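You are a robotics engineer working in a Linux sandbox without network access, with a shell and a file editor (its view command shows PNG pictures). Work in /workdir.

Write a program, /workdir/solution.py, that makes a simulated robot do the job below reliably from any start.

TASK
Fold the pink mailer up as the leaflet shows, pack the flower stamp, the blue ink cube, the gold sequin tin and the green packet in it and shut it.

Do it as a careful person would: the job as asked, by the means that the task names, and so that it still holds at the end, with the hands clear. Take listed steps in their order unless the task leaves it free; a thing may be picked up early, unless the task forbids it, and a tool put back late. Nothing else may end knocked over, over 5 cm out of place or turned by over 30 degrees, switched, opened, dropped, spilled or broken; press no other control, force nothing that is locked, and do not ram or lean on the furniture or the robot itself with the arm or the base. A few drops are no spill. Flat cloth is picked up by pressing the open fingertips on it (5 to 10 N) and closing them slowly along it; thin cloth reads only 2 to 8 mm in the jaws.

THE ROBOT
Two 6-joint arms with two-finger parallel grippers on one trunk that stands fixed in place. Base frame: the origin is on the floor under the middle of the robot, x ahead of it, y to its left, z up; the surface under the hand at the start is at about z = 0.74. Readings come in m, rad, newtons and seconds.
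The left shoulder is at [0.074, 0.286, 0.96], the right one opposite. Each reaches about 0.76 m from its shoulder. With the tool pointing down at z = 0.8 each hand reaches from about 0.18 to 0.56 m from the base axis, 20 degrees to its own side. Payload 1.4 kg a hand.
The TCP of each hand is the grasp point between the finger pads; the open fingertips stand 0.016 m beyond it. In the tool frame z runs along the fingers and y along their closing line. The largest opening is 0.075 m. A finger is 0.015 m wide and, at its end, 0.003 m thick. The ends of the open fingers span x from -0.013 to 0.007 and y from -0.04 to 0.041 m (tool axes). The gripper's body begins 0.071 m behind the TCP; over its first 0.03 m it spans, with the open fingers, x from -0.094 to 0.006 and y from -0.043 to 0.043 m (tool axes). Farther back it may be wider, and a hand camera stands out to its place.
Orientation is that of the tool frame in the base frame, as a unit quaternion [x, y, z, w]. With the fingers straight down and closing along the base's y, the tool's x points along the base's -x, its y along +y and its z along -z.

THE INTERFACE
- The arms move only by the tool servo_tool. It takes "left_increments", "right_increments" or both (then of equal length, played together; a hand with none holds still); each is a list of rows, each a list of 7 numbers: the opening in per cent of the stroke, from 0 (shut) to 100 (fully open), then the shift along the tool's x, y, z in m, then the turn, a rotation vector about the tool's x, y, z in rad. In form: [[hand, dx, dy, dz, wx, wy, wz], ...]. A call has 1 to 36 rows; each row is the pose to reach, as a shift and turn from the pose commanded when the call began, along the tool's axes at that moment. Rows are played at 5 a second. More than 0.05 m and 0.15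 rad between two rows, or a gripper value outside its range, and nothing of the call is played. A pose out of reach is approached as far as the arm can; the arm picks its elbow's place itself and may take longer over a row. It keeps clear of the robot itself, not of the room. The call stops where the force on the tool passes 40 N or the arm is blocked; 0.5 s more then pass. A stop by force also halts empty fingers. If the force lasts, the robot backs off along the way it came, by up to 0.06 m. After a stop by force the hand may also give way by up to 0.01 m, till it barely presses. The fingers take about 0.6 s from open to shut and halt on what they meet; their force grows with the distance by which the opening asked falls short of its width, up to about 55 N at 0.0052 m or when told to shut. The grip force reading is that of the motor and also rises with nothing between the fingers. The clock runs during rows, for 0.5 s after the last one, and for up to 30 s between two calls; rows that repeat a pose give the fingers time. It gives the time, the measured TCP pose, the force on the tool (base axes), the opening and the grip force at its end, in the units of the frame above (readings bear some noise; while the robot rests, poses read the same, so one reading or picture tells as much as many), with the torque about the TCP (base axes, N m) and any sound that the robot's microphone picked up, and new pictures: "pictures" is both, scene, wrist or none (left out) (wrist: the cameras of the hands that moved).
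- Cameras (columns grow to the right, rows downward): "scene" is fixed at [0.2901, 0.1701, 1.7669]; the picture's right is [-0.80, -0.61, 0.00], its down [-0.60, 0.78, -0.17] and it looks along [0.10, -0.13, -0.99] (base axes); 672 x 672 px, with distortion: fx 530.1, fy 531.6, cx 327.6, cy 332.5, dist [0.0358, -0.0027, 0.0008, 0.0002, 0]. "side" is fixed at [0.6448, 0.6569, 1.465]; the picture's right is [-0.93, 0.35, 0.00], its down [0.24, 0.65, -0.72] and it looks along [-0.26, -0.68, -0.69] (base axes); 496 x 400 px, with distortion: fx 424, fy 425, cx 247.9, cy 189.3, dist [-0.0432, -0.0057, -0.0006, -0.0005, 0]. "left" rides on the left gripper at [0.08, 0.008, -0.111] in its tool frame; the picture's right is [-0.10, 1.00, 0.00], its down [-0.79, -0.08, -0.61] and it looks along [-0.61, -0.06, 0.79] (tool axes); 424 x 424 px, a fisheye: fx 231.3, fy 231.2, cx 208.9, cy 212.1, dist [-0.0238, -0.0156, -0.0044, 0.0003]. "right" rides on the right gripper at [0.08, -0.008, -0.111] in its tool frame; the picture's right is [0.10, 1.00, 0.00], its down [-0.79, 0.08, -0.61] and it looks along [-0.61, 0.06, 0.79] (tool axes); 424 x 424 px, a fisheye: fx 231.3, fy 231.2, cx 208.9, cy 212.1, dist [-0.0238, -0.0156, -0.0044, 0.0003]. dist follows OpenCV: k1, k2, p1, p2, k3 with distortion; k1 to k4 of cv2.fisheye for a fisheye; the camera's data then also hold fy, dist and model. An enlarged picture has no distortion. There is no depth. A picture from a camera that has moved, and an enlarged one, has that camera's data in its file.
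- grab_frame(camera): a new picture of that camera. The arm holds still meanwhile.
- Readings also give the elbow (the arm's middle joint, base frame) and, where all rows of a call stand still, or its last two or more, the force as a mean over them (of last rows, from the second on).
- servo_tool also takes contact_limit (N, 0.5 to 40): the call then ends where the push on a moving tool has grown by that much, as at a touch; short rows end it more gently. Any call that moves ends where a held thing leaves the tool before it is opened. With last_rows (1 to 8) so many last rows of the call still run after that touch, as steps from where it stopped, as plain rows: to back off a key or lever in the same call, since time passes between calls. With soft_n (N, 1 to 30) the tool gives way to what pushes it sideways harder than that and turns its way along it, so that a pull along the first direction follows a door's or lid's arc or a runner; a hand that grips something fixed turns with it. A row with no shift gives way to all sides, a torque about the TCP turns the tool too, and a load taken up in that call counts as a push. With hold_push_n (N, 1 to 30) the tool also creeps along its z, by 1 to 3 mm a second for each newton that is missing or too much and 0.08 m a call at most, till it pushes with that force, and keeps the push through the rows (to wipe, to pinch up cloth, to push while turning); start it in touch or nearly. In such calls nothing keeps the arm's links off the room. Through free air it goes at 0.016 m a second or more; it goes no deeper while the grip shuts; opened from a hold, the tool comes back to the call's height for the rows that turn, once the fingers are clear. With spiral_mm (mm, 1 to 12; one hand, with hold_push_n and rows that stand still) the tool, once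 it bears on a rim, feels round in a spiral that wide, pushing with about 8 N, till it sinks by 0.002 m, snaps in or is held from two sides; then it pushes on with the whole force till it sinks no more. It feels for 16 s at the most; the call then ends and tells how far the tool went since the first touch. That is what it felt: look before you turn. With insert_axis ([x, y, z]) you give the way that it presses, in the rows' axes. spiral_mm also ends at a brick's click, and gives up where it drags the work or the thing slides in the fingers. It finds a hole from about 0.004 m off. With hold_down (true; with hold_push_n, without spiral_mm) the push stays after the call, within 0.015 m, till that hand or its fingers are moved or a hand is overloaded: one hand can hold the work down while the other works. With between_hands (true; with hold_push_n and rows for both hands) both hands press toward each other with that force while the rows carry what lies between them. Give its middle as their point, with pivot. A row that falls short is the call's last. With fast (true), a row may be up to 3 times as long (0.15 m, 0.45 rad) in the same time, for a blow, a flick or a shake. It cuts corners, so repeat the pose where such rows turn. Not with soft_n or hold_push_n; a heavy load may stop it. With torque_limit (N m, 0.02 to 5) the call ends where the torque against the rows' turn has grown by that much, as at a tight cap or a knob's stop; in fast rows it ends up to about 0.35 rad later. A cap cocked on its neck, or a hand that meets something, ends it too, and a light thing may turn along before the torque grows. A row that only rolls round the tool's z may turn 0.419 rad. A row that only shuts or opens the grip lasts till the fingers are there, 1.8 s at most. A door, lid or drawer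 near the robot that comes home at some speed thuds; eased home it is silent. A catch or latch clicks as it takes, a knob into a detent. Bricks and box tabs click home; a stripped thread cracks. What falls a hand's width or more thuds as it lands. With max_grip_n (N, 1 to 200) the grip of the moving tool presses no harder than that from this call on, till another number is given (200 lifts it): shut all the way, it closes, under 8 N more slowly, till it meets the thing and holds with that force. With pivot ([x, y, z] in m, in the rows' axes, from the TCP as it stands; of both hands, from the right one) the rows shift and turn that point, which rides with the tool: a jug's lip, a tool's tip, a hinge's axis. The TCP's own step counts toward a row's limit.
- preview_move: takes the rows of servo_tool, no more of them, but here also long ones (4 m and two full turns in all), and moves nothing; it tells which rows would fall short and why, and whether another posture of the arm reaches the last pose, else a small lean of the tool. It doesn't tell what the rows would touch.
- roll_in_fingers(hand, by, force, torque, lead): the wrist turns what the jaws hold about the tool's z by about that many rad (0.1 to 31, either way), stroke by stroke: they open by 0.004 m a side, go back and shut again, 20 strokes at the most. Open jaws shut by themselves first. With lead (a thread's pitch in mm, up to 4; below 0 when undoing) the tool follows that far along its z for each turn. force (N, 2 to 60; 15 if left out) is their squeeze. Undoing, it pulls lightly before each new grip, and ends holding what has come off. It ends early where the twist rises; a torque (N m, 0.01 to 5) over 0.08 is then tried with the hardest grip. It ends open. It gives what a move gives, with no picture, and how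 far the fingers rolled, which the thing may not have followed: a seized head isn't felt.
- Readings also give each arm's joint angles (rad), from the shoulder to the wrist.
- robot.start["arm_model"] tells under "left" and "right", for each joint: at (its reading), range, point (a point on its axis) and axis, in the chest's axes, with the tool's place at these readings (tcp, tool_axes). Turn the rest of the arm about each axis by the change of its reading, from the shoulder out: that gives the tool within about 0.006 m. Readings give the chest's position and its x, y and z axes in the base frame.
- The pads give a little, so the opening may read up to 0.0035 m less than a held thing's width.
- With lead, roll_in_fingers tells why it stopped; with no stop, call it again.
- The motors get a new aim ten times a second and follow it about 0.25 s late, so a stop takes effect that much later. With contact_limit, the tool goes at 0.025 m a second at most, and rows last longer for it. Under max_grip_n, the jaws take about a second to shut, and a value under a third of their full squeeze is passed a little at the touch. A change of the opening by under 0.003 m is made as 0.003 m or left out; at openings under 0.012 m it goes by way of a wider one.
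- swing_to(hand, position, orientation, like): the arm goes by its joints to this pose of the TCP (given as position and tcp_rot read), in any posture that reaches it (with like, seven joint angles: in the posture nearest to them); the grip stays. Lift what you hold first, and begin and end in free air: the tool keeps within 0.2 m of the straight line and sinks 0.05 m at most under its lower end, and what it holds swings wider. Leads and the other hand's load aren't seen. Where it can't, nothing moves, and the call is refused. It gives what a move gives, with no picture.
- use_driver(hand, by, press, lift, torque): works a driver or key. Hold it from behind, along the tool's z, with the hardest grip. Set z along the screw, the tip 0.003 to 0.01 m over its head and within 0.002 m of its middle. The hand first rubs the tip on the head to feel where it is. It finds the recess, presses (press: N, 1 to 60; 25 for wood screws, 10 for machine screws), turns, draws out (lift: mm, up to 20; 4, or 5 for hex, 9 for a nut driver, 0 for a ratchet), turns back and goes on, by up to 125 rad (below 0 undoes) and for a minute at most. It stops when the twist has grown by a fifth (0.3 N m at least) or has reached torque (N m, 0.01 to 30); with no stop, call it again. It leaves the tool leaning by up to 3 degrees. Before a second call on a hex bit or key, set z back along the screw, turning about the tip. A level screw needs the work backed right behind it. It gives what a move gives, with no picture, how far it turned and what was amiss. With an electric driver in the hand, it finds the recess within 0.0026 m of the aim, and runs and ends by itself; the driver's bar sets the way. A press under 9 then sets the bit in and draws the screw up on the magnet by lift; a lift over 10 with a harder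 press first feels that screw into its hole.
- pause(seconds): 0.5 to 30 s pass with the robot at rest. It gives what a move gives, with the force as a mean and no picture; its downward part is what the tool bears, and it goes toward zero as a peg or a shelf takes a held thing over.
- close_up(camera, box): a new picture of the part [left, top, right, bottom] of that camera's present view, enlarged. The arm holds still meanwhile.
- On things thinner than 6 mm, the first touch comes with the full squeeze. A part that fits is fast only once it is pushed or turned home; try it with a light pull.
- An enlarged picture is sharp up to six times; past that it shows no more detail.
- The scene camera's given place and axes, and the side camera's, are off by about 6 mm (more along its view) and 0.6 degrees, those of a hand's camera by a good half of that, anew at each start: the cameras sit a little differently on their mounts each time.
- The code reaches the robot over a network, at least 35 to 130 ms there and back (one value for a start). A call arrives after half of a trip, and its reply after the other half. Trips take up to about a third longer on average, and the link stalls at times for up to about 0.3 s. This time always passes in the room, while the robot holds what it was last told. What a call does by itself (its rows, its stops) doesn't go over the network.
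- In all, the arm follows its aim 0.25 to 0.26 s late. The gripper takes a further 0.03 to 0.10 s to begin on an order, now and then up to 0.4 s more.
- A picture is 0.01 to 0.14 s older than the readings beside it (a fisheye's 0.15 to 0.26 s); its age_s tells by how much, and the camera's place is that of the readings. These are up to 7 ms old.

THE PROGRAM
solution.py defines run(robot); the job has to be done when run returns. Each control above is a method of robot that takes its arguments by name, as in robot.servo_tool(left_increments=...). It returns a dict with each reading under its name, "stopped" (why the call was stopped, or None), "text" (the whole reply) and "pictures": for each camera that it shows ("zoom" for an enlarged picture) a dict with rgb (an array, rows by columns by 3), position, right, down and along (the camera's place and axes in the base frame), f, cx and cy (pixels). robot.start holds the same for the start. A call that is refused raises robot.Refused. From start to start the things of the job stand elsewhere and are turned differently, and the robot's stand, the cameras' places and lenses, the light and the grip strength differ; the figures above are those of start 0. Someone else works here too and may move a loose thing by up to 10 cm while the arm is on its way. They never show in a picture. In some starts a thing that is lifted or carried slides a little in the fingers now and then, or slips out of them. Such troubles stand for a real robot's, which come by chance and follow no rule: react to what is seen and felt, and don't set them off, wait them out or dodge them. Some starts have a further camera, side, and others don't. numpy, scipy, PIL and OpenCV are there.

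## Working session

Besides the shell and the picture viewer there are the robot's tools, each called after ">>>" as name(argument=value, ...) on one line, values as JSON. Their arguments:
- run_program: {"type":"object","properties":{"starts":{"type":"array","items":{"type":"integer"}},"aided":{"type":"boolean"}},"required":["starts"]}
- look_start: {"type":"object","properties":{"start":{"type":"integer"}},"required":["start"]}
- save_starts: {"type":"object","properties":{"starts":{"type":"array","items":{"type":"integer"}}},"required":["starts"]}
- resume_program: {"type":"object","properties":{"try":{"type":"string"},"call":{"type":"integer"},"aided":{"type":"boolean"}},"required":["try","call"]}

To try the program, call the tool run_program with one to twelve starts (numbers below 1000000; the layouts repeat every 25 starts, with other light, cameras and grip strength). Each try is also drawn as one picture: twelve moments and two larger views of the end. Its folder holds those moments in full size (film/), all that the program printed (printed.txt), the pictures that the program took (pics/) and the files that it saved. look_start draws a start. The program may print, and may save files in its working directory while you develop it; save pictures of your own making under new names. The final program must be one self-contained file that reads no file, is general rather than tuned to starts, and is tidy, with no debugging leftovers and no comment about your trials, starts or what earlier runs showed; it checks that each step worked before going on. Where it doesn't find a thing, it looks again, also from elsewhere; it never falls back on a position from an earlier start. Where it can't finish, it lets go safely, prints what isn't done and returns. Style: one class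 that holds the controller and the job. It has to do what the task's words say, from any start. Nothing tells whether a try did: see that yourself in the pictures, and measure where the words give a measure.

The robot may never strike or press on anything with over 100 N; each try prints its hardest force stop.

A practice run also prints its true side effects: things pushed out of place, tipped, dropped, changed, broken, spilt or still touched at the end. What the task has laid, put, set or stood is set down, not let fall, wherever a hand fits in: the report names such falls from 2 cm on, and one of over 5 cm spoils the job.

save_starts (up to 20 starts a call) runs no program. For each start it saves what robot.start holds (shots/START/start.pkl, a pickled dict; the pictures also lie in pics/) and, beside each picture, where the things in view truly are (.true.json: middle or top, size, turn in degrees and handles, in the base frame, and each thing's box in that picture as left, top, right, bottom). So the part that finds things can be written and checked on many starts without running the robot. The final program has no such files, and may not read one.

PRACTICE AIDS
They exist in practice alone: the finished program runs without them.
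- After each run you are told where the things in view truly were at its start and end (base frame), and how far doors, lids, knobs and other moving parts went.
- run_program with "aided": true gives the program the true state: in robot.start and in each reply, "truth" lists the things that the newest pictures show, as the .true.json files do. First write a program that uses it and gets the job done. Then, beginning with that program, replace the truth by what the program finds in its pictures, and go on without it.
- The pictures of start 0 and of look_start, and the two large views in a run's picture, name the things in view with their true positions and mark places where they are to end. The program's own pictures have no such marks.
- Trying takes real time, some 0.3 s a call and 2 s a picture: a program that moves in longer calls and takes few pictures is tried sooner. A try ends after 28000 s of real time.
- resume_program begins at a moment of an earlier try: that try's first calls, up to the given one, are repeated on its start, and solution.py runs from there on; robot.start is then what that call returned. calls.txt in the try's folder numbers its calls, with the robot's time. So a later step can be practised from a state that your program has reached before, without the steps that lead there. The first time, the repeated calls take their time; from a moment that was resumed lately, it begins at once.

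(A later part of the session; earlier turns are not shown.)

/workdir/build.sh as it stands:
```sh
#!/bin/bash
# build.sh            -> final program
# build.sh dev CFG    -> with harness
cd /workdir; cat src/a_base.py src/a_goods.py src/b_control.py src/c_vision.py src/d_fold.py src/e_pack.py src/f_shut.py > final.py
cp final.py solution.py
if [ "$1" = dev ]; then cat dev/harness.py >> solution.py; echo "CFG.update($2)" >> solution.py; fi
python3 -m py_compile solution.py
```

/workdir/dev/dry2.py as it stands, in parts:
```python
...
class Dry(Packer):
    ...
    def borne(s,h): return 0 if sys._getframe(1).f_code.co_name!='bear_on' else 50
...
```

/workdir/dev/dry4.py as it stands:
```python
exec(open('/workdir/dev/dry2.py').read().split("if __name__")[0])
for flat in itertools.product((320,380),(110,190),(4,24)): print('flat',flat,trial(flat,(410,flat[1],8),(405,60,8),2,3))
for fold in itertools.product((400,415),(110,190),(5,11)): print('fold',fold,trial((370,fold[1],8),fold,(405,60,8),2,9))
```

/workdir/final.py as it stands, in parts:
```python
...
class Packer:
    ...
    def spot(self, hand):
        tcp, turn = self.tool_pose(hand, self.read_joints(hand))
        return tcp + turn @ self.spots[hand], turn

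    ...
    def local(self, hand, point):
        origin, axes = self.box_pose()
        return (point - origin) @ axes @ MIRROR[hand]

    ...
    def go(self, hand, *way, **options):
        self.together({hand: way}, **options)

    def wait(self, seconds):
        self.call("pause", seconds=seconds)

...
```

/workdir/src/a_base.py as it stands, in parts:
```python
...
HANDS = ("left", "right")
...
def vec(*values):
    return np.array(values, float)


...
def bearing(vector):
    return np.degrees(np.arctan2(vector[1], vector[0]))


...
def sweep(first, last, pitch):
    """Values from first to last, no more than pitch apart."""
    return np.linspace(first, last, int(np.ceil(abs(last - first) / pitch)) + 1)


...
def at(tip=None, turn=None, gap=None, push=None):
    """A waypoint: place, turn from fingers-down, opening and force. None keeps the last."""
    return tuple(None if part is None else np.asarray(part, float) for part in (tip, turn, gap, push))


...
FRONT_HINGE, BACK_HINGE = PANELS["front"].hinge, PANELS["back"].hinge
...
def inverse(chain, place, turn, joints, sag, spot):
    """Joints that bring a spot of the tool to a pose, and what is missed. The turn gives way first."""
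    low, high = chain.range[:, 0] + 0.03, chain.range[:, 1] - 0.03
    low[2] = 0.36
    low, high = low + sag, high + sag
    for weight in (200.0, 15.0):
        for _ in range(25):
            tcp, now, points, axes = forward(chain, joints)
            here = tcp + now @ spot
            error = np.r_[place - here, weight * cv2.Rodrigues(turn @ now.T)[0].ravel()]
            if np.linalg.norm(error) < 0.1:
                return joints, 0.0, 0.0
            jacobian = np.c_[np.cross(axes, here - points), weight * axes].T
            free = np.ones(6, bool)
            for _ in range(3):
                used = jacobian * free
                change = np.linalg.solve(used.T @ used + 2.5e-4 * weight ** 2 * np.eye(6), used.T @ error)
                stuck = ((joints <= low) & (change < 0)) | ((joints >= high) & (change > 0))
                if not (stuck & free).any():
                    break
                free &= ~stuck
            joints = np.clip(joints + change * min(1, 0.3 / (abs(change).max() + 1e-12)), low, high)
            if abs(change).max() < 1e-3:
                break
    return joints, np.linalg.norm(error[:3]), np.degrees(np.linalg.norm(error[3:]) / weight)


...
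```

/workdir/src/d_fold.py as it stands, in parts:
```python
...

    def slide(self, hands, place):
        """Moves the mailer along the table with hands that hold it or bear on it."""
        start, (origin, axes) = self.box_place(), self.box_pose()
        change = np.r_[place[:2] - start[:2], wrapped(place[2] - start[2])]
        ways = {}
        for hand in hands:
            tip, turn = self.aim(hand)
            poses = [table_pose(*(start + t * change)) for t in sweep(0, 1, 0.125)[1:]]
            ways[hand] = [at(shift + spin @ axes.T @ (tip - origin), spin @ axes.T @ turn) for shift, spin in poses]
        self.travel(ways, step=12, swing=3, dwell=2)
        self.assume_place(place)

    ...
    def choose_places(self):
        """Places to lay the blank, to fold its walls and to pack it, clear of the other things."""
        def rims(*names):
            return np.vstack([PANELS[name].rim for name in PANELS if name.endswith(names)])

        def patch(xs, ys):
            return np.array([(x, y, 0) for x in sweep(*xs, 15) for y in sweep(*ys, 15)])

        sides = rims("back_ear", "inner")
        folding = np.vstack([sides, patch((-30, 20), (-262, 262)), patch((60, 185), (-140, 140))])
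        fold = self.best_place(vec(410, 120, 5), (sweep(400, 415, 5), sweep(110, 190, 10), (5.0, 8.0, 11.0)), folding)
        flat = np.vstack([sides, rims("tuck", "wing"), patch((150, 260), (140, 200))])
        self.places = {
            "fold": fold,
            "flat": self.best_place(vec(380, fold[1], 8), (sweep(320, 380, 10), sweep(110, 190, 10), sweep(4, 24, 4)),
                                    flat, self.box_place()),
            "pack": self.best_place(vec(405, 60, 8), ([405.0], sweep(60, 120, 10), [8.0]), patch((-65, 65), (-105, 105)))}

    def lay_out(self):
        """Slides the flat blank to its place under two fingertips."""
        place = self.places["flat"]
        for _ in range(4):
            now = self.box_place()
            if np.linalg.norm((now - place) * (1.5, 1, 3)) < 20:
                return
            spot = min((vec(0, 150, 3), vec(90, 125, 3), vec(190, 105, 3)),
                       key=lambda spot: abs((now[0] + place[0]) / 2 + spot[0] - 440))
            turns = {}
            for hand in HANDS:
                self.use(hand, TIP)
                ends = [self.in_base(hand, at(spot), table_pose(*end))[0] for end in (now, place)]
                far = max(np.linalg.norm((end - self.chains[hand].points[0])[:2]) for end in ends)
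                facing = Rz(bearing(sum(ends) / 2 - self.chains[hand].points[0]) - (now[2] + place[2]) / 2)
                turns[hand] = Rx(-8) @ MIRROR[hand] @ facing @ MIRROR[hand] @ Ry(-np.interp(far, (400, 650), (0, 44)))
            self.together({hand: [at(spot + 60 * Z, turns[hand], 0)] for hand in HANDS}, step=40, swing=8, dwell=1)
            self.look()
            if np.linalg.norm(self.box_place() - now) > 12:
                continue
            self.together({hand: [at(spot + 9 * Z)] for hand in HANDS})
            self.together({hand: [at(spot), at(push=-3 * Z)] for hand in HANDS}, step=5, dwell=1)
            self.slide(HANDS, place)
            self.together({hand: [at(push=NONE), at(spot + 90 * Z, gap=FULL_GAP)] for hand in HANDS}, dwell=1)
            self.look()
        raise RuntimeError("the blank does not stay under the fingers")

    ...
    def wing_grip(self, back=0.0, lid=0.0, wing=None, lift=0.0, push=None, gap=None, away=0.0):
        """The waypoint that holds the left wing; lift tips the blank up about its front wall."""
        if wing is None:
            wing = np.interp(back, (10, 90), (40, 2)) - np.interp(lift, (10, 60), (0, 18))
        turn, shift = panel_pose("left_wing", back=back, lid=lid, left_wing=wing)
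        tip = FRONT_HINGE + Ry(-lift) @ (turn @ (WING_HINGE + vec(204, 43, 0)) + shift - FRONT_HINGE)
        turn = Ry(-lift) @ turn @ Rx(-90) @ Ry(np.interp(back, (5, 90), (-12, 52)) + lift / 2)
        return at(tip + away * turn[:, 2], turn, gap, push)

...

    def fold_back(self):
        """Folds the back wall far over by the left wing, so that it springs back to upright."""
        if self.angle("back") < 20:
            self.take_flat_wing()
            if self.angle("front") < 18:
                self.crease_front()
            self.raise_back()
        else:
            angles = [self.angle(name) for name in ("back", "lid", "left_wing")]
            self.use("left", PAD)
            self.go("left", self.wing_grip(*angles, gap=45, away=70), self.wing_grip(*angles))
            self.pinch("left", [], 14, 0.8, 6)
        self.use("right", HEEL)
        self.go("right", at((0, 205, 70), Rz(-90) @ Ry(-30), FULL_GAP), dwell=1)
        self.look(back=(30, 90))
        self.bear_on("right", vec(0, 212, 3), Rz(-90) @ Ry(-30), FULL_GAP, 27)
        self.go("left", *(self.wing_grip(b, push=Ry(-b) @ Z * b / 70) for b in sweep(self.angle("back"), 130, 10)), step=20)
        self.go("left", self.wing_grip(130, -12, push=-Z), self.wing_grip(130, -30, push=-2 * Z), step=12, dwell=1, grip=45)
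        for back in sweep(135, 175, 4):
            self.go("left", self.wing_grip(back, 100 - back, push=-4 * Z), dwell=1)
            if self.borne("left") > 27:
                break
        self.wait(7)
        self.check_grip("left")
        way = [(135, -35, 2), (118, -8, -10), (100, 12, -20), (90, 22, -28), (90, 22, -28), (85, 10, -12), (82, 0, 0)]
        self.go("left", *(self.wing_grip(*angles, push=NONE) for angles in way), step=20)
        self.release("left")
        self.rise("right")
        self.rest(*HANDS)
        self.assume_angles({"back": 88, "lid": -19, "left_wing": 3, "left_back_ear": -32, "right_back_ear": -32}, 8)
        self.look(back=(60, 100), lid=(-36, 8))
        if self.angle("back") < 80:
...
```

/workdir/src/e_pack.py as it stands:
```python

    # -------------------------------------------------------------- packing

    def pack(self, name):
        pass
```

```bash
cd /workdir; grep -v '   all' runs/086_start4/log.txt | grep -v TEXT | cut -c1-190 | head -70; grep TEXT runs/086_start4/log.txt | cut -c1-110 | sort | uniq -c | sort -rn | head -8
```

```text
== 2 the back wall @44 t=38.8 real=0
#45 t=40.6 bear_on r tip=[148.  -50.6  11.5] err=[-2.  -0.6  0.5] rot=0.1 F=[-3.5 -2.3  1.4] gap=74.8 q=[43 71 52  8 90  0]
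#46 t=42.1 bear_on r tip=[147.1 -50.1  -2.2] err=[-2.9 -0.1 -5.2] rot=0.4 F=[-2.2 -1.3 12.9] gap=74.8 q=[43 73 52  7 89  0]
#47 t=43.1 bear_on r tip=[143.4 -53.1  -8.5] err=[ -6.6  -3.1 -11.5] rot=1.0 F=[ 0.   0.2 18.8] gap=74.8 q=[43 72 53  7 89  0]
#48 t=43.9 bear_on r tip=[144.9 -52.9  -9.5] err=[ -5.1  -2.9 -12.5] rot=0.7 F=[-1.2 -0.6 22.8] gap=74.8 q=[43 73 53  6 89  0]
#49 t=45.9 raise_wing l tip=[192.  165.5  46.1] err=[-0.  -0.  -0.4] rot=0.2 F=[-2.4 -0.5  0.5] gap=41.2 q=[-8 61 52 52 82 -5]
  look4 #52 share=0.87 box=[387.8 188.8   4.9] d=[-8.2 -1.2 -0.1] tilt=0.0 
#53 t=47.5 raise_wing l tip=[191.8 145.7  11.2] err=[-0.2  0.2  1.7] rot=0.3 F=[0.6 1.5 0.9] gap=41.2 q=[-6 63 55 47 83 -3]
#54 t=48.8 raise_wing l tip=[191.7 144.5  -0.2] err=[-0.3 -0.   0.8] rot=0.3 F=[-0.1  0.7  0.3] gap=41.2 q=[-6 65 55 45 83 -3]
#55 t=50.4 raise_wing l tip=[190.2 131.8  -2.2] err=[-1.8 -8.7 -1.2] rot=0.9 F=[ 0.2  9.8 10. ] gap=42.0 q=[-5 64 56 45 82 -2]
#55 t=50.4 raise_wing r tip=[141.9 -44.9  -8.6] err=[ -7.9   6.  -11.6] rot=1.6 F=[ 0.2  0.3 19.9] gap=74.8 q=[43 73 53  5 89 -1]
#56 t=56.0 raise_wing l tip=[190.6 115.4  39.3] err=[ -1.3   0.2 -10.5] rot=0.8 F=[0.5 5.3 2.6] gap=41.7 q=[-2 61 52 51 84  0]
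#57 t=58.0 raise_wing l tip=[198.  172.6  48.7] err=[ 1.  -0.8  1.2] rot=0.3 F=[-2.2 -0.   0.6] gap=41.2 q=[-9 63 46 56 82 -6]
#57 t=58.0 raise_wing r tip=[144.3 -52.8  -9.2] err=[ -5.5  -1.9 -12.1] rot=0.8 F=[-0.7  0.6 23.9] gap=74.8 q=[43 73 53  7 89  0]
  look5 #60 share=0.85 box=[388.1 186.8   4.6] d=[-7.9 -1.2 -0.4] tilt=0.0 LW=20/19
#61 t=61.2 take_flat_wing l tip=[191.5 151.1  14.7] err=[-4.4 -0.8  9.7] rot=2.4 F=[-2.8  2.8  3.4] gap=28.0 q=[-20  84  25  66  40 -11]
#62 t=62.6 take_flat_wing l tip=[191.3 120.    1.8] err=[-4.7 -0.  -3.2] rot=1.1 F=[ 3.1  1.7 -1.4] gap=28.3 q=[-17  77  41  53  41  -7]
#63 t=63.8 take_flat_wing l tip=[208.6 124.7  29.1] err=[ 4.6  4.3 -0.1] rot=1.9 F=[-1.4  1.6  0.5] gap=8.7 q=[-16  80  35  56  41  -8]
#64 t=65.4 pinch l tip=[208.7 123.   31. ] err=[4.7 2.6 1.9] rot=1.2 F=[0.3 0.3 1.6] gap=2.8 q=[-16  80  35  56  41  -7]
#65 t=67.6 rise r tip=[149.5 -46.3  56.6] err=[-0.5  1.5 -3.4] rot=0.2 F=[-0.7  0.3 -0.8] gap=74.8 q=[43 67 49 15 90  0]
#66 t=70.3 bear_on r tip=[-93.5 -15.7  11.8] err=[ 1.5 -0.7  0.8] rot=0.4 F=[0.  0.5 0.9] gap=36.7 q=[ 61  56  70  32  76 -32]
#67 t=71.9 bear_on r tip=[-96.1 -17.2   1. ] err=[-1.1 -2.2 -2. ] rot=0.3 F=[ 0.1  0.3 16.1] gap=36.7 q=[ 61  57  71  30  76 -32]
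#68 t=72.9 bear_on r tip=[-97.7 -18.8  -0.5] err=[-2.7 -3.7 -3.5] rot=0.4 F=[ 0.3  0.3 20.2] gap=36.7 q=[ 61  57  72  30  76 -32]
#69 t=77.9 crease_front l tip=[  7.8 130.4 258.1] err=[ 5.9  3.1 -0.8] rot=1.4 F=[2.  1.4 1.2] gap=2.8 q=[-26  14  98  77  30 -92]
#70 t=80.0 crease_front l tip=[144.3 124.6 169.1] err=[ 1.4  0.7 -1.6] rot=0.5 F=[-2.5 -0.2 -0.3] gap=2.8 q=[-19  46  70  56  30 -39]
#71 t=82.0 rise r tip=[-94.4 -15.5  53.1] err=[ 0.6 -0.5 -1.9] rot=0.3 F=[-0.  -0.5  0.6] gap=36.7 q=[ 61  53  67  39  76 -32]
#72 t=84.6 crease_front l tip=[199.2 118.8  45.8] err=[-1.9 -1.6  4.3] rot=2.0 F=[-2.3 -1.1  1.8] gap=2.8 q=[-17  70  52  46  39  -7]
#72 t=84.6 crease_front r tip=[ -5.3 -76.4  88.2] err=[-0.3 -1.4 -1.8] rot=0.3 F=[2.4 0.7 0.2] gap=39.8 q=[ 44  44  80  27  58 -43]
  look6 #75 share=0.81 box=[422.3 143.5  16.9] d=[-7.7 -0.5 -0.1] tilt=0.0 front=28/29 lid=0/10
#76 t=86.9 bear_on r tip=[ -5.4 -42.1  11.8] err=[-0.4 -0.1  0.8] rot=0.4 F=[-1.8 -1.2  0.8] gap=8.4 q=[ 39  63  62  37  52 -62]
#77 t=88.5 bear_on r tip=[ -7.3 -43.8  -0.5] err=[-2.3 -1.8 -3.5] rot=0.5 F=[ 0.6 -0.2 12.4] gap=8.4 q=[ 39  64  62  36  51 -62]
#78 t=89.4 bear_on r tip=[-10.8 -44.7  -3. ] err=[-5.8 -2.7 -6. ] rot=0.6 F=[ 1.8 -0.3 19.9] gap=8.4 q=[ 39  63  63  35  51 -62]
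#79 t=90.2 bear_on r tip=[-12.9 -45.   -4.9] err=[-7.9 -3.  -7.9] rot=1.2 F=[ 1.7 -1.  21.5] gap=8.4 q=[ 39  64  63  35  50 -62]
#80 t=95.1 raise_back l tip=[ 68.6 132.2 144.7] err=[8.6 1.8 0.7] rot=2.1 F=[5.7 3.6 2.7] gap=3.4 q=[ -8  20 105  41  55 -78]
#81 t=98.1 raise_back l tip=[146.1 130.9 115.1] err=[ 1.2  3.6 -3.1] rot=1.6 F=[3.6 3.1 2.9] gap=2.8 q=[-17  51  72  51  33 -45]
#82 t=99.4 raise_back r tip=[ -7.6 -41.7   2.6] err=[-2.6  0.4 -0.4] rot=0.7 F=[ 0.9 -0.1  3.3] gap=8.4 q=[ 39  64  61  36  51 -62]
#83 t=102.0 slide l tip=[162.8 148.5 118.3] err=[ 2.  -0.2  0.2] rot=0.7 F=[-2.  -0.1 -1. ] gap=2.8 q=[-19  65  45  78  32 -61]
#83 t=102.0 slide r tip=[-5.6 -7.5  2.7] err=[ 0.1 -3.2 -0.3] rot=0.5 F=[ 1.3 -1.6  3.5] gap=8.4 q=[ 43  63  63  28  55 -50]
#84 t=103.4 rise r tip=[ -5.1 -43.1  58.3] err=[-0.  -1.1 -1.6] rot=0.1 F=[-0.3  0.1 -0.6] gap=8.4 q=[ 43  58  59  36  55 -50]
#85 t=105.5 fold_back r tip=[  -0.4 -206.5   69.6] err=[-0.4 -1.5 -0.4] rot=0.4 F=[1.2 0.2 0. ] gap=74.5 q=[ 29  48  72  50  61 -69]
  look7 #88 share=0.88 box=[418.1 171.   12.9] d=[-8.9 -0.  -0.1] tilt=0.0 back=46
#89 t=107.7 bear_on r tip=[  -1.6 -213.3   13. ] err=[-1.6 -1.3  2. ] rot=0.1 F=[ 0.3  0.9 -0.1] gap=74.5 q=[ 27  55  73  44  61 -74]
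#90 t=109.2 bear_on r tip=[  -4.3 -213.9   -0.9] err=[-4.3 -1.9 -3.9] rot=0.6 F=[ 1.7 -0.8 13. ] gap=74.5 q=[ 27  56  74  43  61 -74]
#91 t=110.2 bear_on r tip=[  -7.5 -215.4   -4. ] err=[-7.5 -3.4 -7. ] rot=1.1 F=[ 1.2 -1.2 23.9] gap=74.5 q=[ 27  56  74  43  61 -74]
#92 t=114.7 fold_back l tip=[-28.1 130.7 112.5] err=[3.1 0.3 2.8] rot=0.9 F=[-4.5  4.9  9. ] gap=2.8 q=[-11 -11 165 -21  55 -89]
#93 t=116.5 fold_back l tip=[ 24.7 131.  138.1] err=[19.1  0.7 10.4] rot=5.5 F=[-2.7  4.7 16.8] gap=2.2 q=[-12   7 125  27  54 -90]
#94 t=117.4 fold_back l tip=[ 20.2 131.1 133.3] err=[18.6  0.7  9.3] rot=5.5 F=[-2.9  7.9 21.8] gap=2.2 q=[-12   6 127  25  54 -90]
#95 t=118.4 fold_back l tip=[ 18.5 131.7 131.7] err=[20.   1.4 10.9] rot=5.7 F=[-4.2  6.3 23.7] gap=2.2 q=[-12   6 128  25  54 -90]
#96 t=119.4 fold_back l tip=[ 19.7 131.4 130.1] err=[24.   1.1 12.7] rot=6.9 F=[-5.4  8.2 29.2] gap=2.2 q=[-12   6 129  23  54 -90]
#98 t=130.8 fold_back l tip=[ 85.6 135.8 142. ] err=[ 4.3  5.4 -0.6] rot=2.8 F=[0.4 0.1 3.7] gap=2.2 q=[-14  38  79  68  50 -96]
#99 t=132.3 release l tip=[ 83.7 133.2 141.7] err=[ 2.4  2.8 -1. ] rot=1.4 F=[-0.8 -0.4 -0.7] gap=32.2 q=[-14  39  79  68  49 -96]
#100 t=133.5 withdraw l tip=[ 86.5 165.7 178.9] err=[0.1 0.5 0.7] rot=0.4 F=[-1.7 -0.1 -0.6] gap=31.9 q=[ -19   40   68   82   49 -102]
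#101 t=136.1 rise r tip=[   0.  -209.4  113.8] err=[ 0.   2.7 -1.2] rot=0.4 F=[-1.2 -0.8  0.5] gap=74.5 q=[ 28  48  61  62  61 -74]
#102 t=137.4 rest l tip=[ 16.3 197.3 129.9] err=[-1.3 -2.1 -0.1] rot=0.5 F=[-1.   0.1 -0.6] gap=74.5 q=[ -20   21  102   63   63 -110]
#102 t=137.4 rest r tip=[ -37.8 -197.1  127.8] err=[-0.4 -0.4 -2.2] rot=0.2 F=[1.3 0.1 0.5] gap=74.5 q=[ 30  36  80  50  63 -62]
  look8 #105 share=0.82 box=[420.6 171.   12.1] d=[-8.4 -1.   0.1] tilt=0.0 back=60 lid=-21 LBE=-28/1 LW=8/3
Traceback (most recent call last):
  File "solution.py", line 1386, in attempt
    step(*arguments)
    ~~~~^^^^^^^^^^^^
  File "solution.py", line 1045, in fold_back
    raise RuntimeError("the back wall does not stand")
RuntimeError: the back wall does not stand

      1    TEXT t: 99.4 | left_position: [0.5259, 0.3144, 0.8494] | left_tcp_rot: [0.236, 0.845, -0.387, 0.283] | left
      1    TEXT t: 98.1 | left_position: [0.5259, 0.3146, 0.8497] | left_tcp_rot: [0.236, 0.846, -0.386, 0.283] | left
      1    TEXT t: 95.1 | left_position: [0.4583, 0.2968, 0.8862] | left_tcp_rot: [0.571, 0.755, -0.142, 0.288] | left
      1    TEXT t: 90.2 | left_position: [0.5777, 0.3219, 0.7828] | left_tcp_rot: [-0.033, 0.897, -0.403, 0.178] | lef
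      1    TEXT t: 89.4 | left_position: [0.5777, 0.3219, 0.7828] | left_tcp_rot: [-0.033, 0.897, -0.403, 0.178] | lef
      1    TEXT t: 88.5 | left_position: [0.5776, 0.3219, 0.7828] | left_tcp_rot: [-0.033, 0.897, -0.403, 0.178] | lef
      1    TEXT t: 86.9 | left_position: [0.5775, 0.3219, 0.7829] | left_tcp_rot: [-0.033, 0.897, -0.403, 0.178] | lef
      1    TEXT t: 84.6 | left_position: [0.5775, 0.3219, 0.7828] | left_tcp_rot: [-0.033, 0.897, -0.403, 0.178] | lef
```

```bash
cd /workdir; python3 - <<'E'
p='src/a_base.py'; s=open(p).read()
s=s.replace("low[2] = 0.36","low[2] = 0.55")
open(p,'w').write(s)
p='src/d_fold.py'; s=open(p).read()
s=s.replace("""        if wing is None:
            wing = np.interp(back, (10, 90), (40, 2)) - np.interp(lift, (10, 60), (0, 18))
""","""        high = np.interp(lift, (32, 70), (0, 1))
        wing = np.interp(back, (10, 90), (40, 2)) - 18 * high if wing is None else wing
""")
s=s.replace("(-12, 52)) + lift / 2)","(-12, 52)) + 35 * high)")
old=s[s.index('        self.go("left", self.wing_grip(130, -12'):s.index("        self.wait(7)\n        self.check_grip")]
new='''        self.go("left", self.wing_grip(130), dwell=2, grip=45)
        self.go("left", *(self.wing_grip(*angles, push=-8 * Z) for angles in [(136, -12), (141, -26), (144, -38)]), step=8)
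        for back in sweep(147, 175, 4):
            self.go("left", self.wing_grip(back, 100 - back, push=-10 * Z), dwell=1)
            if self.back_by_grip() > 156 or self.borne("left") > 30:
                break
'''
s=s.replace(old,new)
s=s.replace('''    def fold_back(self):
''','''    def back_by_grip(self):
        """The back wall's angle, told by where the left hand holds the lid while it leans back."""
        x, _, z = self.local("left", self.spot("left")[0]) - BACK_HINGE
        wall, lid, span = 63.2, 79.3, np.hypot(x, z)
        return bearing((x, z)) + np.degrees(np.arccos(min(1.0, (wall ** 2 + span ** 2 - lid ** 2) / (2 * wall * span))))

    def fold_back(self):
''')
s=s.replace("""            ways[hand] = [at(shift + spin @ axes.T @ (tip - origin), spin @ axes.T @ turn) for shift, spin in poses]
""","""            way = [(shift + spin @ axes.T @ (tip - origin), spin @ axes.T @ turn) for shift, spin in poses]
            course = way[-1][0] - tip
            push = self.pushes[hand] + drag * course / (np.linalg.norm(course) + 2)
            ways[hand] = [at(*pose, push=push) for pose in way]
""")
s=s.replace("def slide(self, hands, place):","def slide(self, hands, place, drag=0.0):")
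s=s.replace("""            self.slide(HANDS, place)
""","""            self.slide(HANDS, place, 3.5)
""")
s=s.replace("vec(380, fold[1], 8), (sweep(320, 380, 10)","vec(365, fold[1], 8), (sweep(325, 375, 10)")
s=s.replace("(1.5, 1, 3)) < 20:","(1.5, 1, 3)) < 24:")
open(p,'w').write(s)
E
./build.sh; sed -i 's/(320,380)/(325,365)/' dev/dry4.py; python3 dev/dry4.py; python3 dev/dry2.py | grep -v '^f'; ./build.sh dev "stop=6,retry=False"
```

```text
flat (325, 110, 4) 
flat (325, 110, 24) crease_front:l=0/x169
flat (325, 190, 4) slide:l=12 fold_back:l=10 withdraw:l=5
flat (325, 190, 24) crease_front:l=0/x169 slide:l=12 fold_back:l=10 withdraw:l=5
flat (365, 110, 4) 
flat (365, 110, 24) 
flat (365, 190, 4) fold_back:l=10 withdraw:l=5
flat (365, 190, 24) ERR the right hand does not reach the mailer 
fold (400, 110, 5) fold_front:l=0/x195
fold (400, 110, 11) fold_front:l=0/x182
fold (400, 190, 5) slide:l=16 fold_back:l=13 withdraw:l=6 fold_front:l=0/x195
fold (400, 190, 11) fold_back:l=8 fold_front:l=0/x182
fold (415, 110, 5) 
fold (415, 110, 11) fold_front:l=0/x197
fold (415, 190, 5) slide:l=99 fold_back:l=22 withdraw:l=7
fold (415, 190, 11) fold_back:l=8 fold_front:l=0/x197
all fold_front:l=0/x205 hold_lid:l=8 bend_tuck:l=4
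pack (405, 60, 8) hold_lid:l=8 bend_tuck:l=4
pack (405, 120, 8) hold_lid:l=13 bend_tuck:l=4
pack (390, 60, 8) hold_lid:l=6 bend_tuck:l=5
pack (390, 90, 8) hold_lid:l=9 bend_tuck:l=5
```

```bash
cd /workdir; python3 - <<'E'
p='src/d_fold.py'; s=open(p).read()
s=s.replace("vec(410, 120, 5), (sweep(400, 415, 5), sweep(110, 190, 10), (5.0, 8.0, 11.0))","vec(410, 120, 7), (sweep(400, 410, 5), sweep(110, 190, 10), (7.0, 10.0))")
s=s.replace("sweep(4, 24, 4)","sweep(4, 20, 4)")
open(p,'w').write(s)
E
./build.sh dev "stop=6,retry=False"
```

```text
(no output)
```

>>> run_program(starts=[4,21], aided=true)

```text
start 4: the program ran to its end; ended at 265 s after 159 calls; force stops 0; side effects: none; picture: runs/087_start4/film.png
truly, at the start (base frame, m): pink mailer middle [0.417, 0.217, 0.741], turned -103.0 degrees; flower stamp middle [0.313, -0.145, 0.757], turned -92.0 degrees; pink mailer inside top [0.421, 0.216, 0.743], turned -103.0 degrees; blue ink cube middle [0.385, -0.155, 0.757], turned -106.0 degrees; gold sequin tin middle [0.458, -0.165, 0.757], turned -98.0 degrees; green packet middle [0.531, -0.175, 0.757], turned -94.0 degrees; pink mailer right front ear middle [0.301, 0.118, 0.741], turned to -0.0 degrees (shut 90.0, open 0.0); pink mailer right outer wall middle [0.389, 0.09, 0.741], turned to 0.0 degrees (shut 90.0, open 0.0); pink mailer front wall middle [0.327, 0.237, 0.741], turned to 0.0 degrees (shut 90.0, open 0.0); pink mailer right wall top middle [0.382, 0.056, 0.741], turned to 0.0 degrees (shut 90.0, open 0.0); pink mailer right inner wall middle [0.374, 0.023, 0.741], turned to 0.0 degrees (shut 90.0, open 0.0); pink mailer right back ear middle [0.48, 0.078, 0.741], turned to 0.0 degrees (shut 90.0, open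 0.0); pink mailer back wall middle [0.508, 0.197, 0.741], turned to -0.0 degrees (shut 90.0, open 0.0); swap goods board middle [0.422, -0.16, 0.744], turned -98.0 degrees; pink mailer left front ear middle [0.354, 0.357, 0.741], turned to -0.0 degrees (shut 90.0, open 0.0); pink mailer left outer wall middle [0.446, 0.344, 0.741], turned to 0.0 degrees (shut 90.0, open 0.0)
truly, at the end (base frame, m): pink mailer middle [0.442, 0.2, 0.742], turned -86.0 degrees; flower stamp middle [0.313, -0.145, 0.757], turned -92.0 degrees; pink mailer inside top [0.446, 0.2, 0.743], turned -86.0 degrees; blue ink cube middle [0.385, -0.155, 0.757], turned -106.0 degrees; gold sequin tin middle [0.458, -0.165, 0.757], turned -98.0 degrees; green packet middle [0.531, -0.175, 0.757], turned -94.0 degrees; pink mailer left inner wall middle [0.428, 0.398, 0.742], turned to -0.0 degrees (shut 90.0, open 0.0); pink mailer right inner wall middle [0.457, 0.001, 0.742], turned to 0.1 degrees (shut 90.0, open 0.0); pink mailer left wall top middle [0.431, 0.364, 0.742], turned to -0.0 degrees (shut 90.0, open 0.0); pink mailer right wall top middle [0.454, 0.035, 0.742], turned to 0.1 degrees (shut 90.0, open 0.0); pink mailer left front ear middle [0.402, 0.29, 0.772], turned to 93.7 degrees (shut 90.0, open 0.0); pink mailer right front ear middle [0.416, 0.102, 0.772], turned to 89.1 degrees (shut 90.0, open 0.0); pink mailer left outer wall middle [0.433, 0.329, 0.742], turned to 0.0 degrees (shut 90.0, open 0.0); pink mailer left back ear middle [0.483, 0.299, 0.78], turned to 86.9 degrees (shut 90.0, open 0.0); pink mailer right outer wall middle [0.452, 0.07, 0.741], turned to -0.0 degrees (shut 90.0, open 0.0); pink mailer right back ear middle [0.497, 0.107, 0.78], turned to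 85.8 degrees (shut 90.0, open 0.0)
truly, parts that move: pink mailer right front ear turns from 90 (shut) to 0 (open) degrees: -0 at the start, -59.8 to 152.6 on the way, 89.1 at the end; pink mailer right outer wall turns from 90 (shut) to 0 (open) degrees: 0 at the start, -15.9 to 1.2 on the way, -0 at the end; pink mailer front wall turns from 90 (shut) to 0 (open) degrees: 0 at the start, 0 to 155.3 on the way, 90.2 at the end; pink mailer right wall top turns from 90 (shut) to 0 (open) degrees: 0 at the start, -0.3 to 4.5 on the way, 0.1 at the end; pink mailer right inner wall turns from 90 (shut) to 0 (open) degrees: 0 at the start, 0 to 7.3 on the way, 0.1 at the end; pink mailer right back ear turns from 90 (shut) to 0 (open) degrees: 0 at the start, -69.4 to 147.1 on the way, 85.8 at the end; pink mailer back wall turns from 90 (shut) to 0 (open) degrees: -0 at the start, -0.1 to 87.6 on the way, 68.3 at the end; pink mailer left front ear turns from 90 (shut) to 0 (open) degrees: -0 at the start, -59.8 to 160.1 on the way, 93.7 at the end
== 0 finding the blank @0 t=0.0 real=0
   {'fold': [410.0, 190.0, 7.0], 'flat': [365.0, 190.0, 8.0], 'pack': [405.0, 60.0, 8.0]} [409.1 217.  -12.5] [417. 217. -13.   0.]
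== 1 laying the blank out @22 t=19.3 real=38
  look0 #26 share=0.91 box=[409.3 217.  -12.5] d=[-7.7  0.   0.5] tilt=0.0 
  look1 #33 share=0.95 box=[371.2 194.2   6.1] d=[-7.8 -0.8  0.1] tilt=0.0 
== 2 the back wall @33 t=29.3 real=58
  look2 #41 share=0.86 box=[371.5 195.    6.2] d=[-7.5 -0.   0.2] tilt=0.0 
  look3 #49 share=0.85 box=[371.7 194.7   6.1] d=[-7.3 -0.3  0.1] tilt=0.0 LW=21/19
  look4 #64 share=0.74 box=[373.8 190.4   7. ] d=[-7.2 -0.6  0. ] tilt=1.0 front=30/31
  look5 #77 share=0.82 box=[427.2 196.6   5.8] d=[-7.8  0.6 -0.2] tilt=0.0 back=47 lid=0/8
  look6 #96 share=0.97 box=[437.2 198.4   3.5] d=[-7.8 -0.6 -0.5] tilt=0.0 back=88 lid=-17
== 3 the front wall @96 t=130.2 real=282
  look7 #117 share=0.88 box=[436.6 197.7   3.4] d=[-8.4 -1.3 -0.6] tilt=0.0 front=96
== 4 the left ears @117 t=166.5 real=345
  look8 #123 share=0.84 box=[436.1 197.5   3.4] d=[-8.9 -1.5 -0.6] tilt=0.0 
  look9 #138 share=0.87 box=[437.  198.5   3.5] d=[-8.  -0.5 -0.5] tilt=0.0 back=81 LFE=93/94 LBE=78
== 5 the right ears @138 t=214.8 real=461
  look10 #144 share=0.85 box=[435.1 197.7   4. ] d=[-7.9 -1.3 -0. ] tilt=0.0 LBE=81/87
  look11 #159 share=0.87 box=[433.6 198.6   4.1] d=[-8.4 -1.4  0.1] tilt=0.0 back=68 RFE=91/89 RBE=91/86
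== 6 the right wall @159 t=264.4 real=589

start 21: the program ran to its end; ended at 270 s after 159 calls; force stops 0; side effects: none; picture: runs/087_start21/film.png
truly, at the start (base frame, m): pink mailer middle [0.281, 0.224, 0.741], turned -58.0 degrees; flower stamp middle [0.259, -0.343, 0.757], turned -11.0 degrees; pink mailer inside top [0.284, 0.226, 0.743], turned -58.0 degrees; blue ink cube middle [0.28, -0.273, 0.757], turned -25.0 degrees; gold sequin tin middle [0.302, -0.202, 0.757], turned -17.0 degrees; green packet middle [0.323, -0.132, 0.757], turned -13.0 degrees; pink mailer right front ear middle [0.269, 0.071, 0.741], turned to -0.0 degrees (shut 90.0, open 0.0); pink mailer right outer wall middle [0.351, 0.114, 0.741], turned to 0.0 degrees (shut 90.0, open 0.0); pink mailer right wall top middle [0.37, 0.085, 0.741], turned to 0.0 degrees (shut 90.0, open 0.0); swap goods board middle [0.291, -0.238, 0.744], turned -17.0 degrees; pink mailer right inner wall middle [0.388, 0.056, 0.741], turned to 0.0 degrees (shut 90.0, open 0.0); pink mailer front wall middle [0.203, 0.174, 0.741], turned to 0.0 degrees (shut 90.0, open 0.0); pink mailer right back ear middle [0.424, 0.17, 0.741], turned to 0.0 degrees (shut 90.0, open 0.0); pink mailer back wall middle [0.36, 0.274, 0.741], turned to -0.0 degrees (shut 90.0, open 0.0); pink mailer left front ear middle [0.138, 0.278, 0.741], turned to -0.0 degrees (shut 90.0, open 0.0); pink mailer left outer wall middle [0.211, 0.334, 0.741], turned to 0.0 degrees (shut 90.0, open 0.0)
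truly, at the end (base frame, m): pink mailer middle [0.407, 0.137, 0.741], turned -82.0 degrees; flower stamp middle [0.259, -0.343, 0.757], turned -11.0 degrees; pink mailer inside top [0.411, 0.138, 0.743], turned -82.0 degrees; blue ink cube middle [0.28, -0.273, 0.757], turned -25.0 degrees; gold sequin tin middle [0.302, -0.202, 0.757], turned -17.0 degrees; green packet middle [0.323, -0.132, 0.757], turned -13.0 degrees; pink mailer left inner wall middle [0.378, 0.335, 0.742], turned to -0.0 degrees (shut 90.0, open 0.0); pink mailer right inner wall middle [0.435, -0.06, 0.742], turned to 0.2 degrees (shut 90.0, open 0.0); pink mailer left wall top middle [0.383, 0.301, 0.742], turned to 0.3 degrees (shut 90.0, open 0.0); pink mailer right wall top middle [0.43, -0.026, 0.742], turned to -0.2 degrees (shut 90.0, open 0.0); pink mailer right front ear middle [0.386, 0.038, 0.772], turned to 89.2 degrees (shut 90.0, open 0.0); pink mailer left back ear middle [0.439, 0.238, 0.78], turned to 90.6 degrees (shut 90.0, open 0.0); pink mailer left outer wall middle [0.388, 0.266, 0.742], turned to 0.0 degrees (shut 90.0, open 0.0); pink mailer left lid wing middle [0.514, 0.264, 0.846], turned to 1.1 degrees (shut 90.0, open 0.0); pink mailer left front ear middle [0.36, 0.226, 0.772], turned to 91.1 degrees (shut 90.0, open 0.0); pink mailer right outer wall middle [0.425, 0.009, 0.742], turned to 0.1 degrees (shut 90.0, open 0.0)
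truly, parts that move: pink mailer right front ear turns from 90 (shut) to 0 (open) degrees: -0 at the start, -68.2 to 152.6 on the way, 89.2 at the end; pink mailer right outer wall turns from 90 (shut) to 0 (open) degrees: 0 at the start, -14.9 to 1.3 on the way, 0.1 at the end; pink mailer right wall top turns from 90 (shut) to 0 (open) degrees: 0 at the start, -0.3 to 4.2 on the way, -0.2 at the end; pink mailer right inner wall turns from 90 (shut) to 0 (open) degrees: 0 at the start, 0 to 6.9 on the way, 0.2 at the end; pink mailer front wall turns from 90 (shut) to 0 (open) degrees: 0 at the start, 0 to 157.9 on the way, 90.1 at the end; pink mailer right back ear turns from 90 (shut) to 0 (open) degrees: 0 at the start, -71.8 to 148.1 on the way, 86.4 at the end; pink mailer back wall turns from 90 (shut) to 0 (open) degrees: -0 at the start, -0.1 to 91.6 on the way, 68.9 at the end; pink mailer left front ear turns from 90 (shut) to 0 (open) degrees: -0 at the start, -68.2 to 155.9 on the way, 91.1 at the end
== 0 finding the blank @0 t=0.0 real=0
   {'fold': [405.0, 130.0, 10.0], 'flat': [355.0, 150.0, 20.0], 'pack': [405.0, 60.0, 8.0]} [275.2 221.2  32.4] [281. 224.  32.   0.]
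== 1 laying the blank out @22 t=19.4 real=36
  look0 #26 share=0.91 box=[274.8 221.8  32.4] d=[-6.2 -2.2  0.4] tilt=0.0 
  look1 #33 share=0.92 box=[352.1 160.1  21.8] d=[-6.9 -2.9 -0.2] tilt=0.0 
== 2 the back wall @33 t=31.3 real=62
  look2 #40 share=0.91 box=[352.7 159.6  21.8] d=[-6.3 -3.4 -0.2] tilt=0.0 
  look3 #48 share=0.90 box=[352.3 160.2  21.7] d=[-6.7 -2.8 -0.3] tilt=0.0 LW=23/21
  look4 #63 share=0.79 box=[355.9 157.5  23. ] d=[-7.1 -2.5 -0. ] tilt=1.0 front=30/32
  look5 #76 share=0.89 box=[398.2 135.6   8.4] d=[-8.8 -2.4 -0.6] tilt=0.0 back=47/45
  look6 #96 share=0.89 box=[402.7 135.7   7.4] d=[-7.3 -2.3 -0.6] tilt=0.0 back=92 lid=-23
== 3 the front wall @96 t=135.1 real=297
  look7 #117 share=0.82 box=[403.  135.2   7.3] d=[-7.  -2.8 -0.7] tilt=0.0 front=97
== 4 the left ears @117 t=171.6 real=358
  look8 #123 share=0.85 box=[402.8 134.6   7.2] d=[-6.2 -3.4  0.2] tilt=0.0 LW=6/1
  look9 #138 share=0.90 box=[401.9 135.2   7.7] d=[-6.1 -2.8 -0.3] tilt=0.0 back=81 LFE=99/91 LBE=99/91
== 5 the right ears @138 t=220.0 real=474
  look10 #144 share=0.90 box=[400.2 134.3   8. ] d=[-6.8 -2.7 -0. ] tilt=0.0 LFE=99/91 LBE=101/91
  look11 #159 share=0.85 box=[399.2 134.7   8. ] d=[-7.8 -2.3 -0. ] tilt=0.0 back=68 LFE=97/91 LBE=100/91 RFE=91/89 RBE=96/86
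== 6 the right wall @159 t=269.5 real=597
```

```bash
cd /workdir; sed -n '/look4/,/== 3/p' runs/087_start4/log.txt | cut -c1-190 | grep -v '   all'; ./build.sh dev "retry=False,resume=('087_start21',6)"
```

```text
  look4 #64 share=0.74 box=[373.8 190.4   7. ] d=[-7.2 -0.6  0. ] tilt=1.0 front=30/31
#65 t=77.8 bear_on r tip=[ -6.4 -40.   12.8] err=[-1.4  2.   1.8] rot=0.2 F=[-0.6 -1.3 -0.1] gap=8.1 q=[ 48  55  78  16  59 -41]
#66 t=79.4 bear_on r tip=[ -9.2 -45.8  -2.7] err=[-4.2 -3.8 -5.7] rot=1.1 F=[ 0.4 -0.9 11. ] gap=8.1 q=[ 48  56  79  14  59 -41]
#67 t=80.3 bear_on r tip=[-12.5 -49.1  -6.9] err=[-7.4 -7.1 -9.9] rot=1.5 F=[ 1.5  0.1 18. ] gap=8.1 q=[ 48  56  80  14  59 -41]
#68 t=81.1 bear_on r tip=[-13.  -50.   -8.3] err=[ -7.9  -7.9 -11.3] rot=1.6 F=[ 2.2  0.8 22. ] gap=8.1 q=[ 48  56  81  14  59 -41]
#69 t=85.3 raise_back l tip=[ 66.2 131.5 144.8] err=[6.2 1.1 0.8] rot=1.6 F=[ 7.3  2.7 -0.1] gap=3.1 q=[ -16   23  100   57   53 -100]
#70 t=88.0 raise_back l tip=[143.5 130.7 117.2] err=[-1.4  3.4 -0.9] rot=1.3 F=[-2.5 -1.7 -0.9] gap=2.8 q=[-20  61  53  82  34 -71]
#71 t=89.6 raise_back r tip=[ -8.2 -44.4  -0.1] err=[-3.2 -2.4 -3.1] rot=0.9 F=[-1.5 -1.   1.4] gap=8.1 q=[ 48  56  79  15  58 -41]
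#72 t=92.2 slide l tip=[202.3 123.4 118.6] err=[21.1  1.   0.5] rot=5.7 F=[4.9 2.1 2. ] gap=2.8 q=[-18  71  32  79  34 -59]
#72 t=92.2 slide r tip=[ 26.9 -49.3   0.9] err=[-3.9 -2.4 -2.1] rot=1.2 F=[-2.5 -1.   1.9] gap=8.1 q=[ 45  61  67  23  58 -43]
#73 t=93.5 rise r tip=[ -4.9 -42.3  60.4] err=[ 0.1 -0.2  0.4] rot=0.3 F=[-0.1 -0.6 -0.3] gap=8.1 q=[ 45  56  63  30  57 -44]
#74 t=96.0 fold_back r tip=[  -0.2 -203.4   68.2] err=[-0.2  1.6 -1.8] rot=0.4 F=[2.1 0.7 0. ] gap=74.8 q=[ 32  43  80  42  62 -62]
  look5 #77 share=0.82 box=[427.2 196.6   5.8] d=[-7.8  0.6 -0.2] tilt=0.0 back=47 lid=0/8
#78 t=98.0 bear_on r tip=[  -0.6 -211.5   13. ] err=[-0.6  0.5  2. ] rot=0.2 F=[ 0.3  0.2 -0.1] gap=74.8 q=[ 31  51  80  34  63 -62]
#79 t=99.6 bear_on r tip=[  -4.1 -212.7   -0.7] err=[-4.1 -0.7 -3.7] rot=0.5 F=[ 1.4 -0.4 13.3] gap=74.8 q=[ 31  52  82  33  62 -63]
#80 t=100.6 bear_on r tip=[  -9.  -214.4   -4.2] err=[-9.  -2.4 -7.2] rot=1.3 F=[-0.3 -1.6 22.8] gap=74.8 q=[ 31  52  82  33  63 -62]
#81 t=105.2 fold_back l tip=[-29.3 134.1 108.6] err=[ 1.9  3.7 -1.1] rot=1.1 F=[2.1 0.7 0.7] gap=3.1 q=[ -21    0  153   -7   45 -108]
#82 t=106.3 fold_back l tip=[-29.3 134.  108.8] err=[ 2.   3.7 -0.9] rot=1.1 F=[2.6 1.6 1.8] gap=2.2 q=[ -21    0  153   -6   45 -108]
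#83 t=108.1 fold_back l tip=[-10.4 134.4 116. ] err=[2.5 4.  1.5] rot=1.8 F=[-5.2  5.5 19.7] gap=2.2 q=[ -17   11  125   31   52 -106]
#84 t=109.1 fold_back l tip=[ -5.7 135.  114.2] err=[1.1 4.6 0.4] rot=1.3 F=[-2.6  7.7 21.5] gap=2.2 q=[ -17   17  118   39   53 -105]
#85 t=110.0 fold_back l tip=[ -8.3 134.7 110.4] err=[0.7 4.4 0.4] rot=1.2 F=[-4.4  7.4 23.8] gap=2.2 q=[ -17   17  118   38   53 -105]
#86 t=111.0 fold_back l tip=[-10.  134.8 107.3] err=[1.1 4.4 1.3] rot=1.0 F=[-4.   7.1 23.7] gap=2.2 q=[ -17   17  119   38   53 -105]
#87 t=112.0 fold_back l tip=[-11.6 134.8 104.5] err=[1.2 4.4 2.5] rot=1.1 F=[-4.6  8.4 25.1] gap=2.2 q=[ -17   17  120   37   53 -105]
#89 t=123.7 fold_back l tip=[ 87.8 138.6 141.5] err=[ 6.4  8.2 -1.1] rot=3.7 F=[-5.7 -1.1  5.4] gap=2.2 q=[ -15   52   55   84   53 -105]
#90 t=125.2 release l tip=[ 90.7 132.7 140.2] err=[ 9.3  2.3 -2.4] rot=2.3 F=[-2.1 -0.4 -1.1] gap=32.2 q=[ -15   53   55   84   50 -105]
#91 t=126.4 withdraw l tip=[ 92.4 164.6 176.4] err=[ 6.2 -0.5 -1.8] rot=1.5 F=[-1.  -0.1 -0.7] gap=32.2 q=[ -19   48   55   84   50 -106]
#92 t=129.0 rise r tip=[  -1.4 -211.5  111.8] err=[-1.4  0.5 -3.1] rot=0.4 F=[-1.2 -1.3 -0.7] gap=74.8 q=[ 31  43  70  52  62 -62]
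#93 t=130.2 rest l tip=[ -8.4 199.5 130.3] err=[-1.1 -0.6  0.4] rot=0.6 F=[ 1.1 -0.   0.1] gap=75.0 q=[ -23   25   95   67   63 -114]
#93 t=130.2 rest r tip=[ -12.7 -200.8  130.3] err=[ 0.1 -0.9  0.3] rot=0.4 F=[1.1 0.2 0.5] gap=74.8 q=[ 32  40  72  53  63 -61]
  look6 #96 share=0.97 box=[437.2 198.4   3.5] d=[-7.8 -0.6 -0.5] tilt=0.0 back=88 lid=-17
== 3 the front wall @96 t=130.2 real=282
```

>>> resume_program(try="087_start21", call=159, aided=true)

```text
start 21: the program ran to its end; ended at 306 s after 18 calls; force stops 0; side effects: swap box front is still touched; swap box right side is still touched; swap box right inner is still touched; picture: runs/088_start21/film.png
truly, at the start (base frame, m): pink mailer middle [0.281, 0.224, 0.741], turned -58.0 degrees; flower stamp middle [0.259, -0.343, 0.757], turned -11.0 degrees; pink mailer inside top [0.284, 0.226, 0.743], turned -58.0 degrees; blue ink cube middle [0.28, -0.273, 0.757], turned -25.0 degrees; gold sequin tin middle [0.302, -0.202, 0.757], turned -17.0 degrees; green packet middle [0.323, -0.132, 0.757], turned -13.0 degrees; pink mailer right front ear middle [0.269, 0.071, 0.741], turned to -0.0 degrees (shut 90.0, open 0.0); pink mailer right outer wall middle [0.351, 0.114, 0.741], turned to 0.0 degrees (shut 90.0, open 0.0); pink mailer right wall top middle [0.37, 0.085, 0.741], turned to 0.0 degrees (shut 90.0, open 0.0); swap goods board middle [0.291, -0.238, 0.744], turned -17.0 degrees; pink mailer right inner wall middle [0.388, 0.056, 0.741], turned to 0.0 degrees (shut 90.0, open 0.0); pink mailer front wall middle [0.203, 0.174, 0.741], turned to 0.0 degrees (shut 90.0, open 0.0); pink mailer right back ear middle [0.424, 0.17, 0.741], turned to 0.0 degrees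 (shut 90.0, open 0.0); pink mailer back wall middle [0.36, 0.274, 0.741], turned to -0.0 degrees (shut 90.0, open 0.0); pink mailer left front ear middle [0.138, 0.278, 0.741], turned to -0.0 degrees (shut 90.0, open 0.0); pink mailer left outer wall middle [0.211, 0.334, 0.741], turned to 0.0 degrees (shut 90.0, open 0.0)
truly, at the end (base frame, m): pink mailer middle [0.405, 0.137, 0.742], turned -81.0 degrees; flower stamp middle [0.259, -0.343, 0.757], turned -11.0 degrees; pink mailer inside top [0.408, 0.137, 0.744], turned -81.0 degrees; blue ink cube middle [0.28, -0.273, 0.757], turned -25.0 degrees; gold sequin tin middle [0.302, -0.202, 0.757], turned -17.0 degrees; green packet middle [0.323, -0.132, 0.757], turned -13.0 degrees; pink mailer right inner wall middle [0.417, 0.054, 0.777], turned to 77.3 degrees (shut 90.0, open 0.0); pink mailer right outer wall middle [0.419, 0.039, 0.775], turned to 89.1 degrees (shut 90.0, open 0.0); pink mailer right wall top middle [0.419, 0.043, 0.806], turned to 87.7 degrees (shut 90.0, open 0.0); pink mailer right front ear middle [0.385, 0.038, 0.773], turned to 89.5 degrees (shut 90.0, open 0.0); pink mailer left front ear middle [0.357, 0.225, 0.772], turned to 91.0 degrees (shut 90.0, open 0.0); pink mailer right back ear middle [0.454, 0.048, 0.775], turned to 89.5 degrees (shut 90.0, open 0.0); pink mailer front wall middle [0.344, 0.128, 0.774], turned to 90.2 degrees (shut 90.0, open 0.0); pink mailer left outer wall middle [0.385, 0.265, 0.742], turned to 0.8 degrees (shut 90.0, open 0.0); pink mailer left back ear middle [0.426, 0.236, 0.773], turned to 90.5 degrees (shut 90.0, open 0.0); pink mailer back wall middle [0.467, 0.147, 0.774], turned to 86.3 degrees (shut 90.0, open 0.0)
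truly, parts that move: pink mailer right front ear turns from 90 (shut) to 0 (open) degrees: -0 at the start, -68.2 to 152.6 on the way, 89.5 at the end; pink mailer right outer wall turns from 90 (shut) to 0 (open) degrees: 0 at the start, -14.9 to 90.4 on the way, 89.1 at the end; pink mailer right wall top turns from 90 (shut) to 0 (open) degrees: 0 at the start, -0.3 to 99.3 on the way, 87.7 at the end; pink mailer right inner wall turns from 90 (shut) to 0 (open) degrees: 0 at the start, 0 to 77.3 on the way, 77.3 at the end; pink mailer front wall turns from 90 (shut) to 0 (open) degrees: 0 at the start, 0 to 157.9 on the way, 90.2 at the end; pink mailer right back ear turns from 90 (shut) to 0 (open) degrees: 0 at the start, -71.8 to 148.1 on the way, 89.5 at the end; pink mailer back wall turns from 90 (shut) to 0 (open) degrees: -0 at the start, -0.1 to 92.2 on the way, 86.3 at the end; pink mailer left front ear turns from 90 (shut) to 0 (open) degrees: -0 at the start, -68.2 to 155.9 on the way, 91 at the end
== 6 the right wall @159 t=269.7 real=0
  look12 #165 share=0.89 box=[397.8 134.4   8.2] d=[-7.2 -2.6  0.2] tilt=0.0 back=69/69 LFE=98/91 LBE=100/91
Trouble with the right wall: the right hand does not hold the card.
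```

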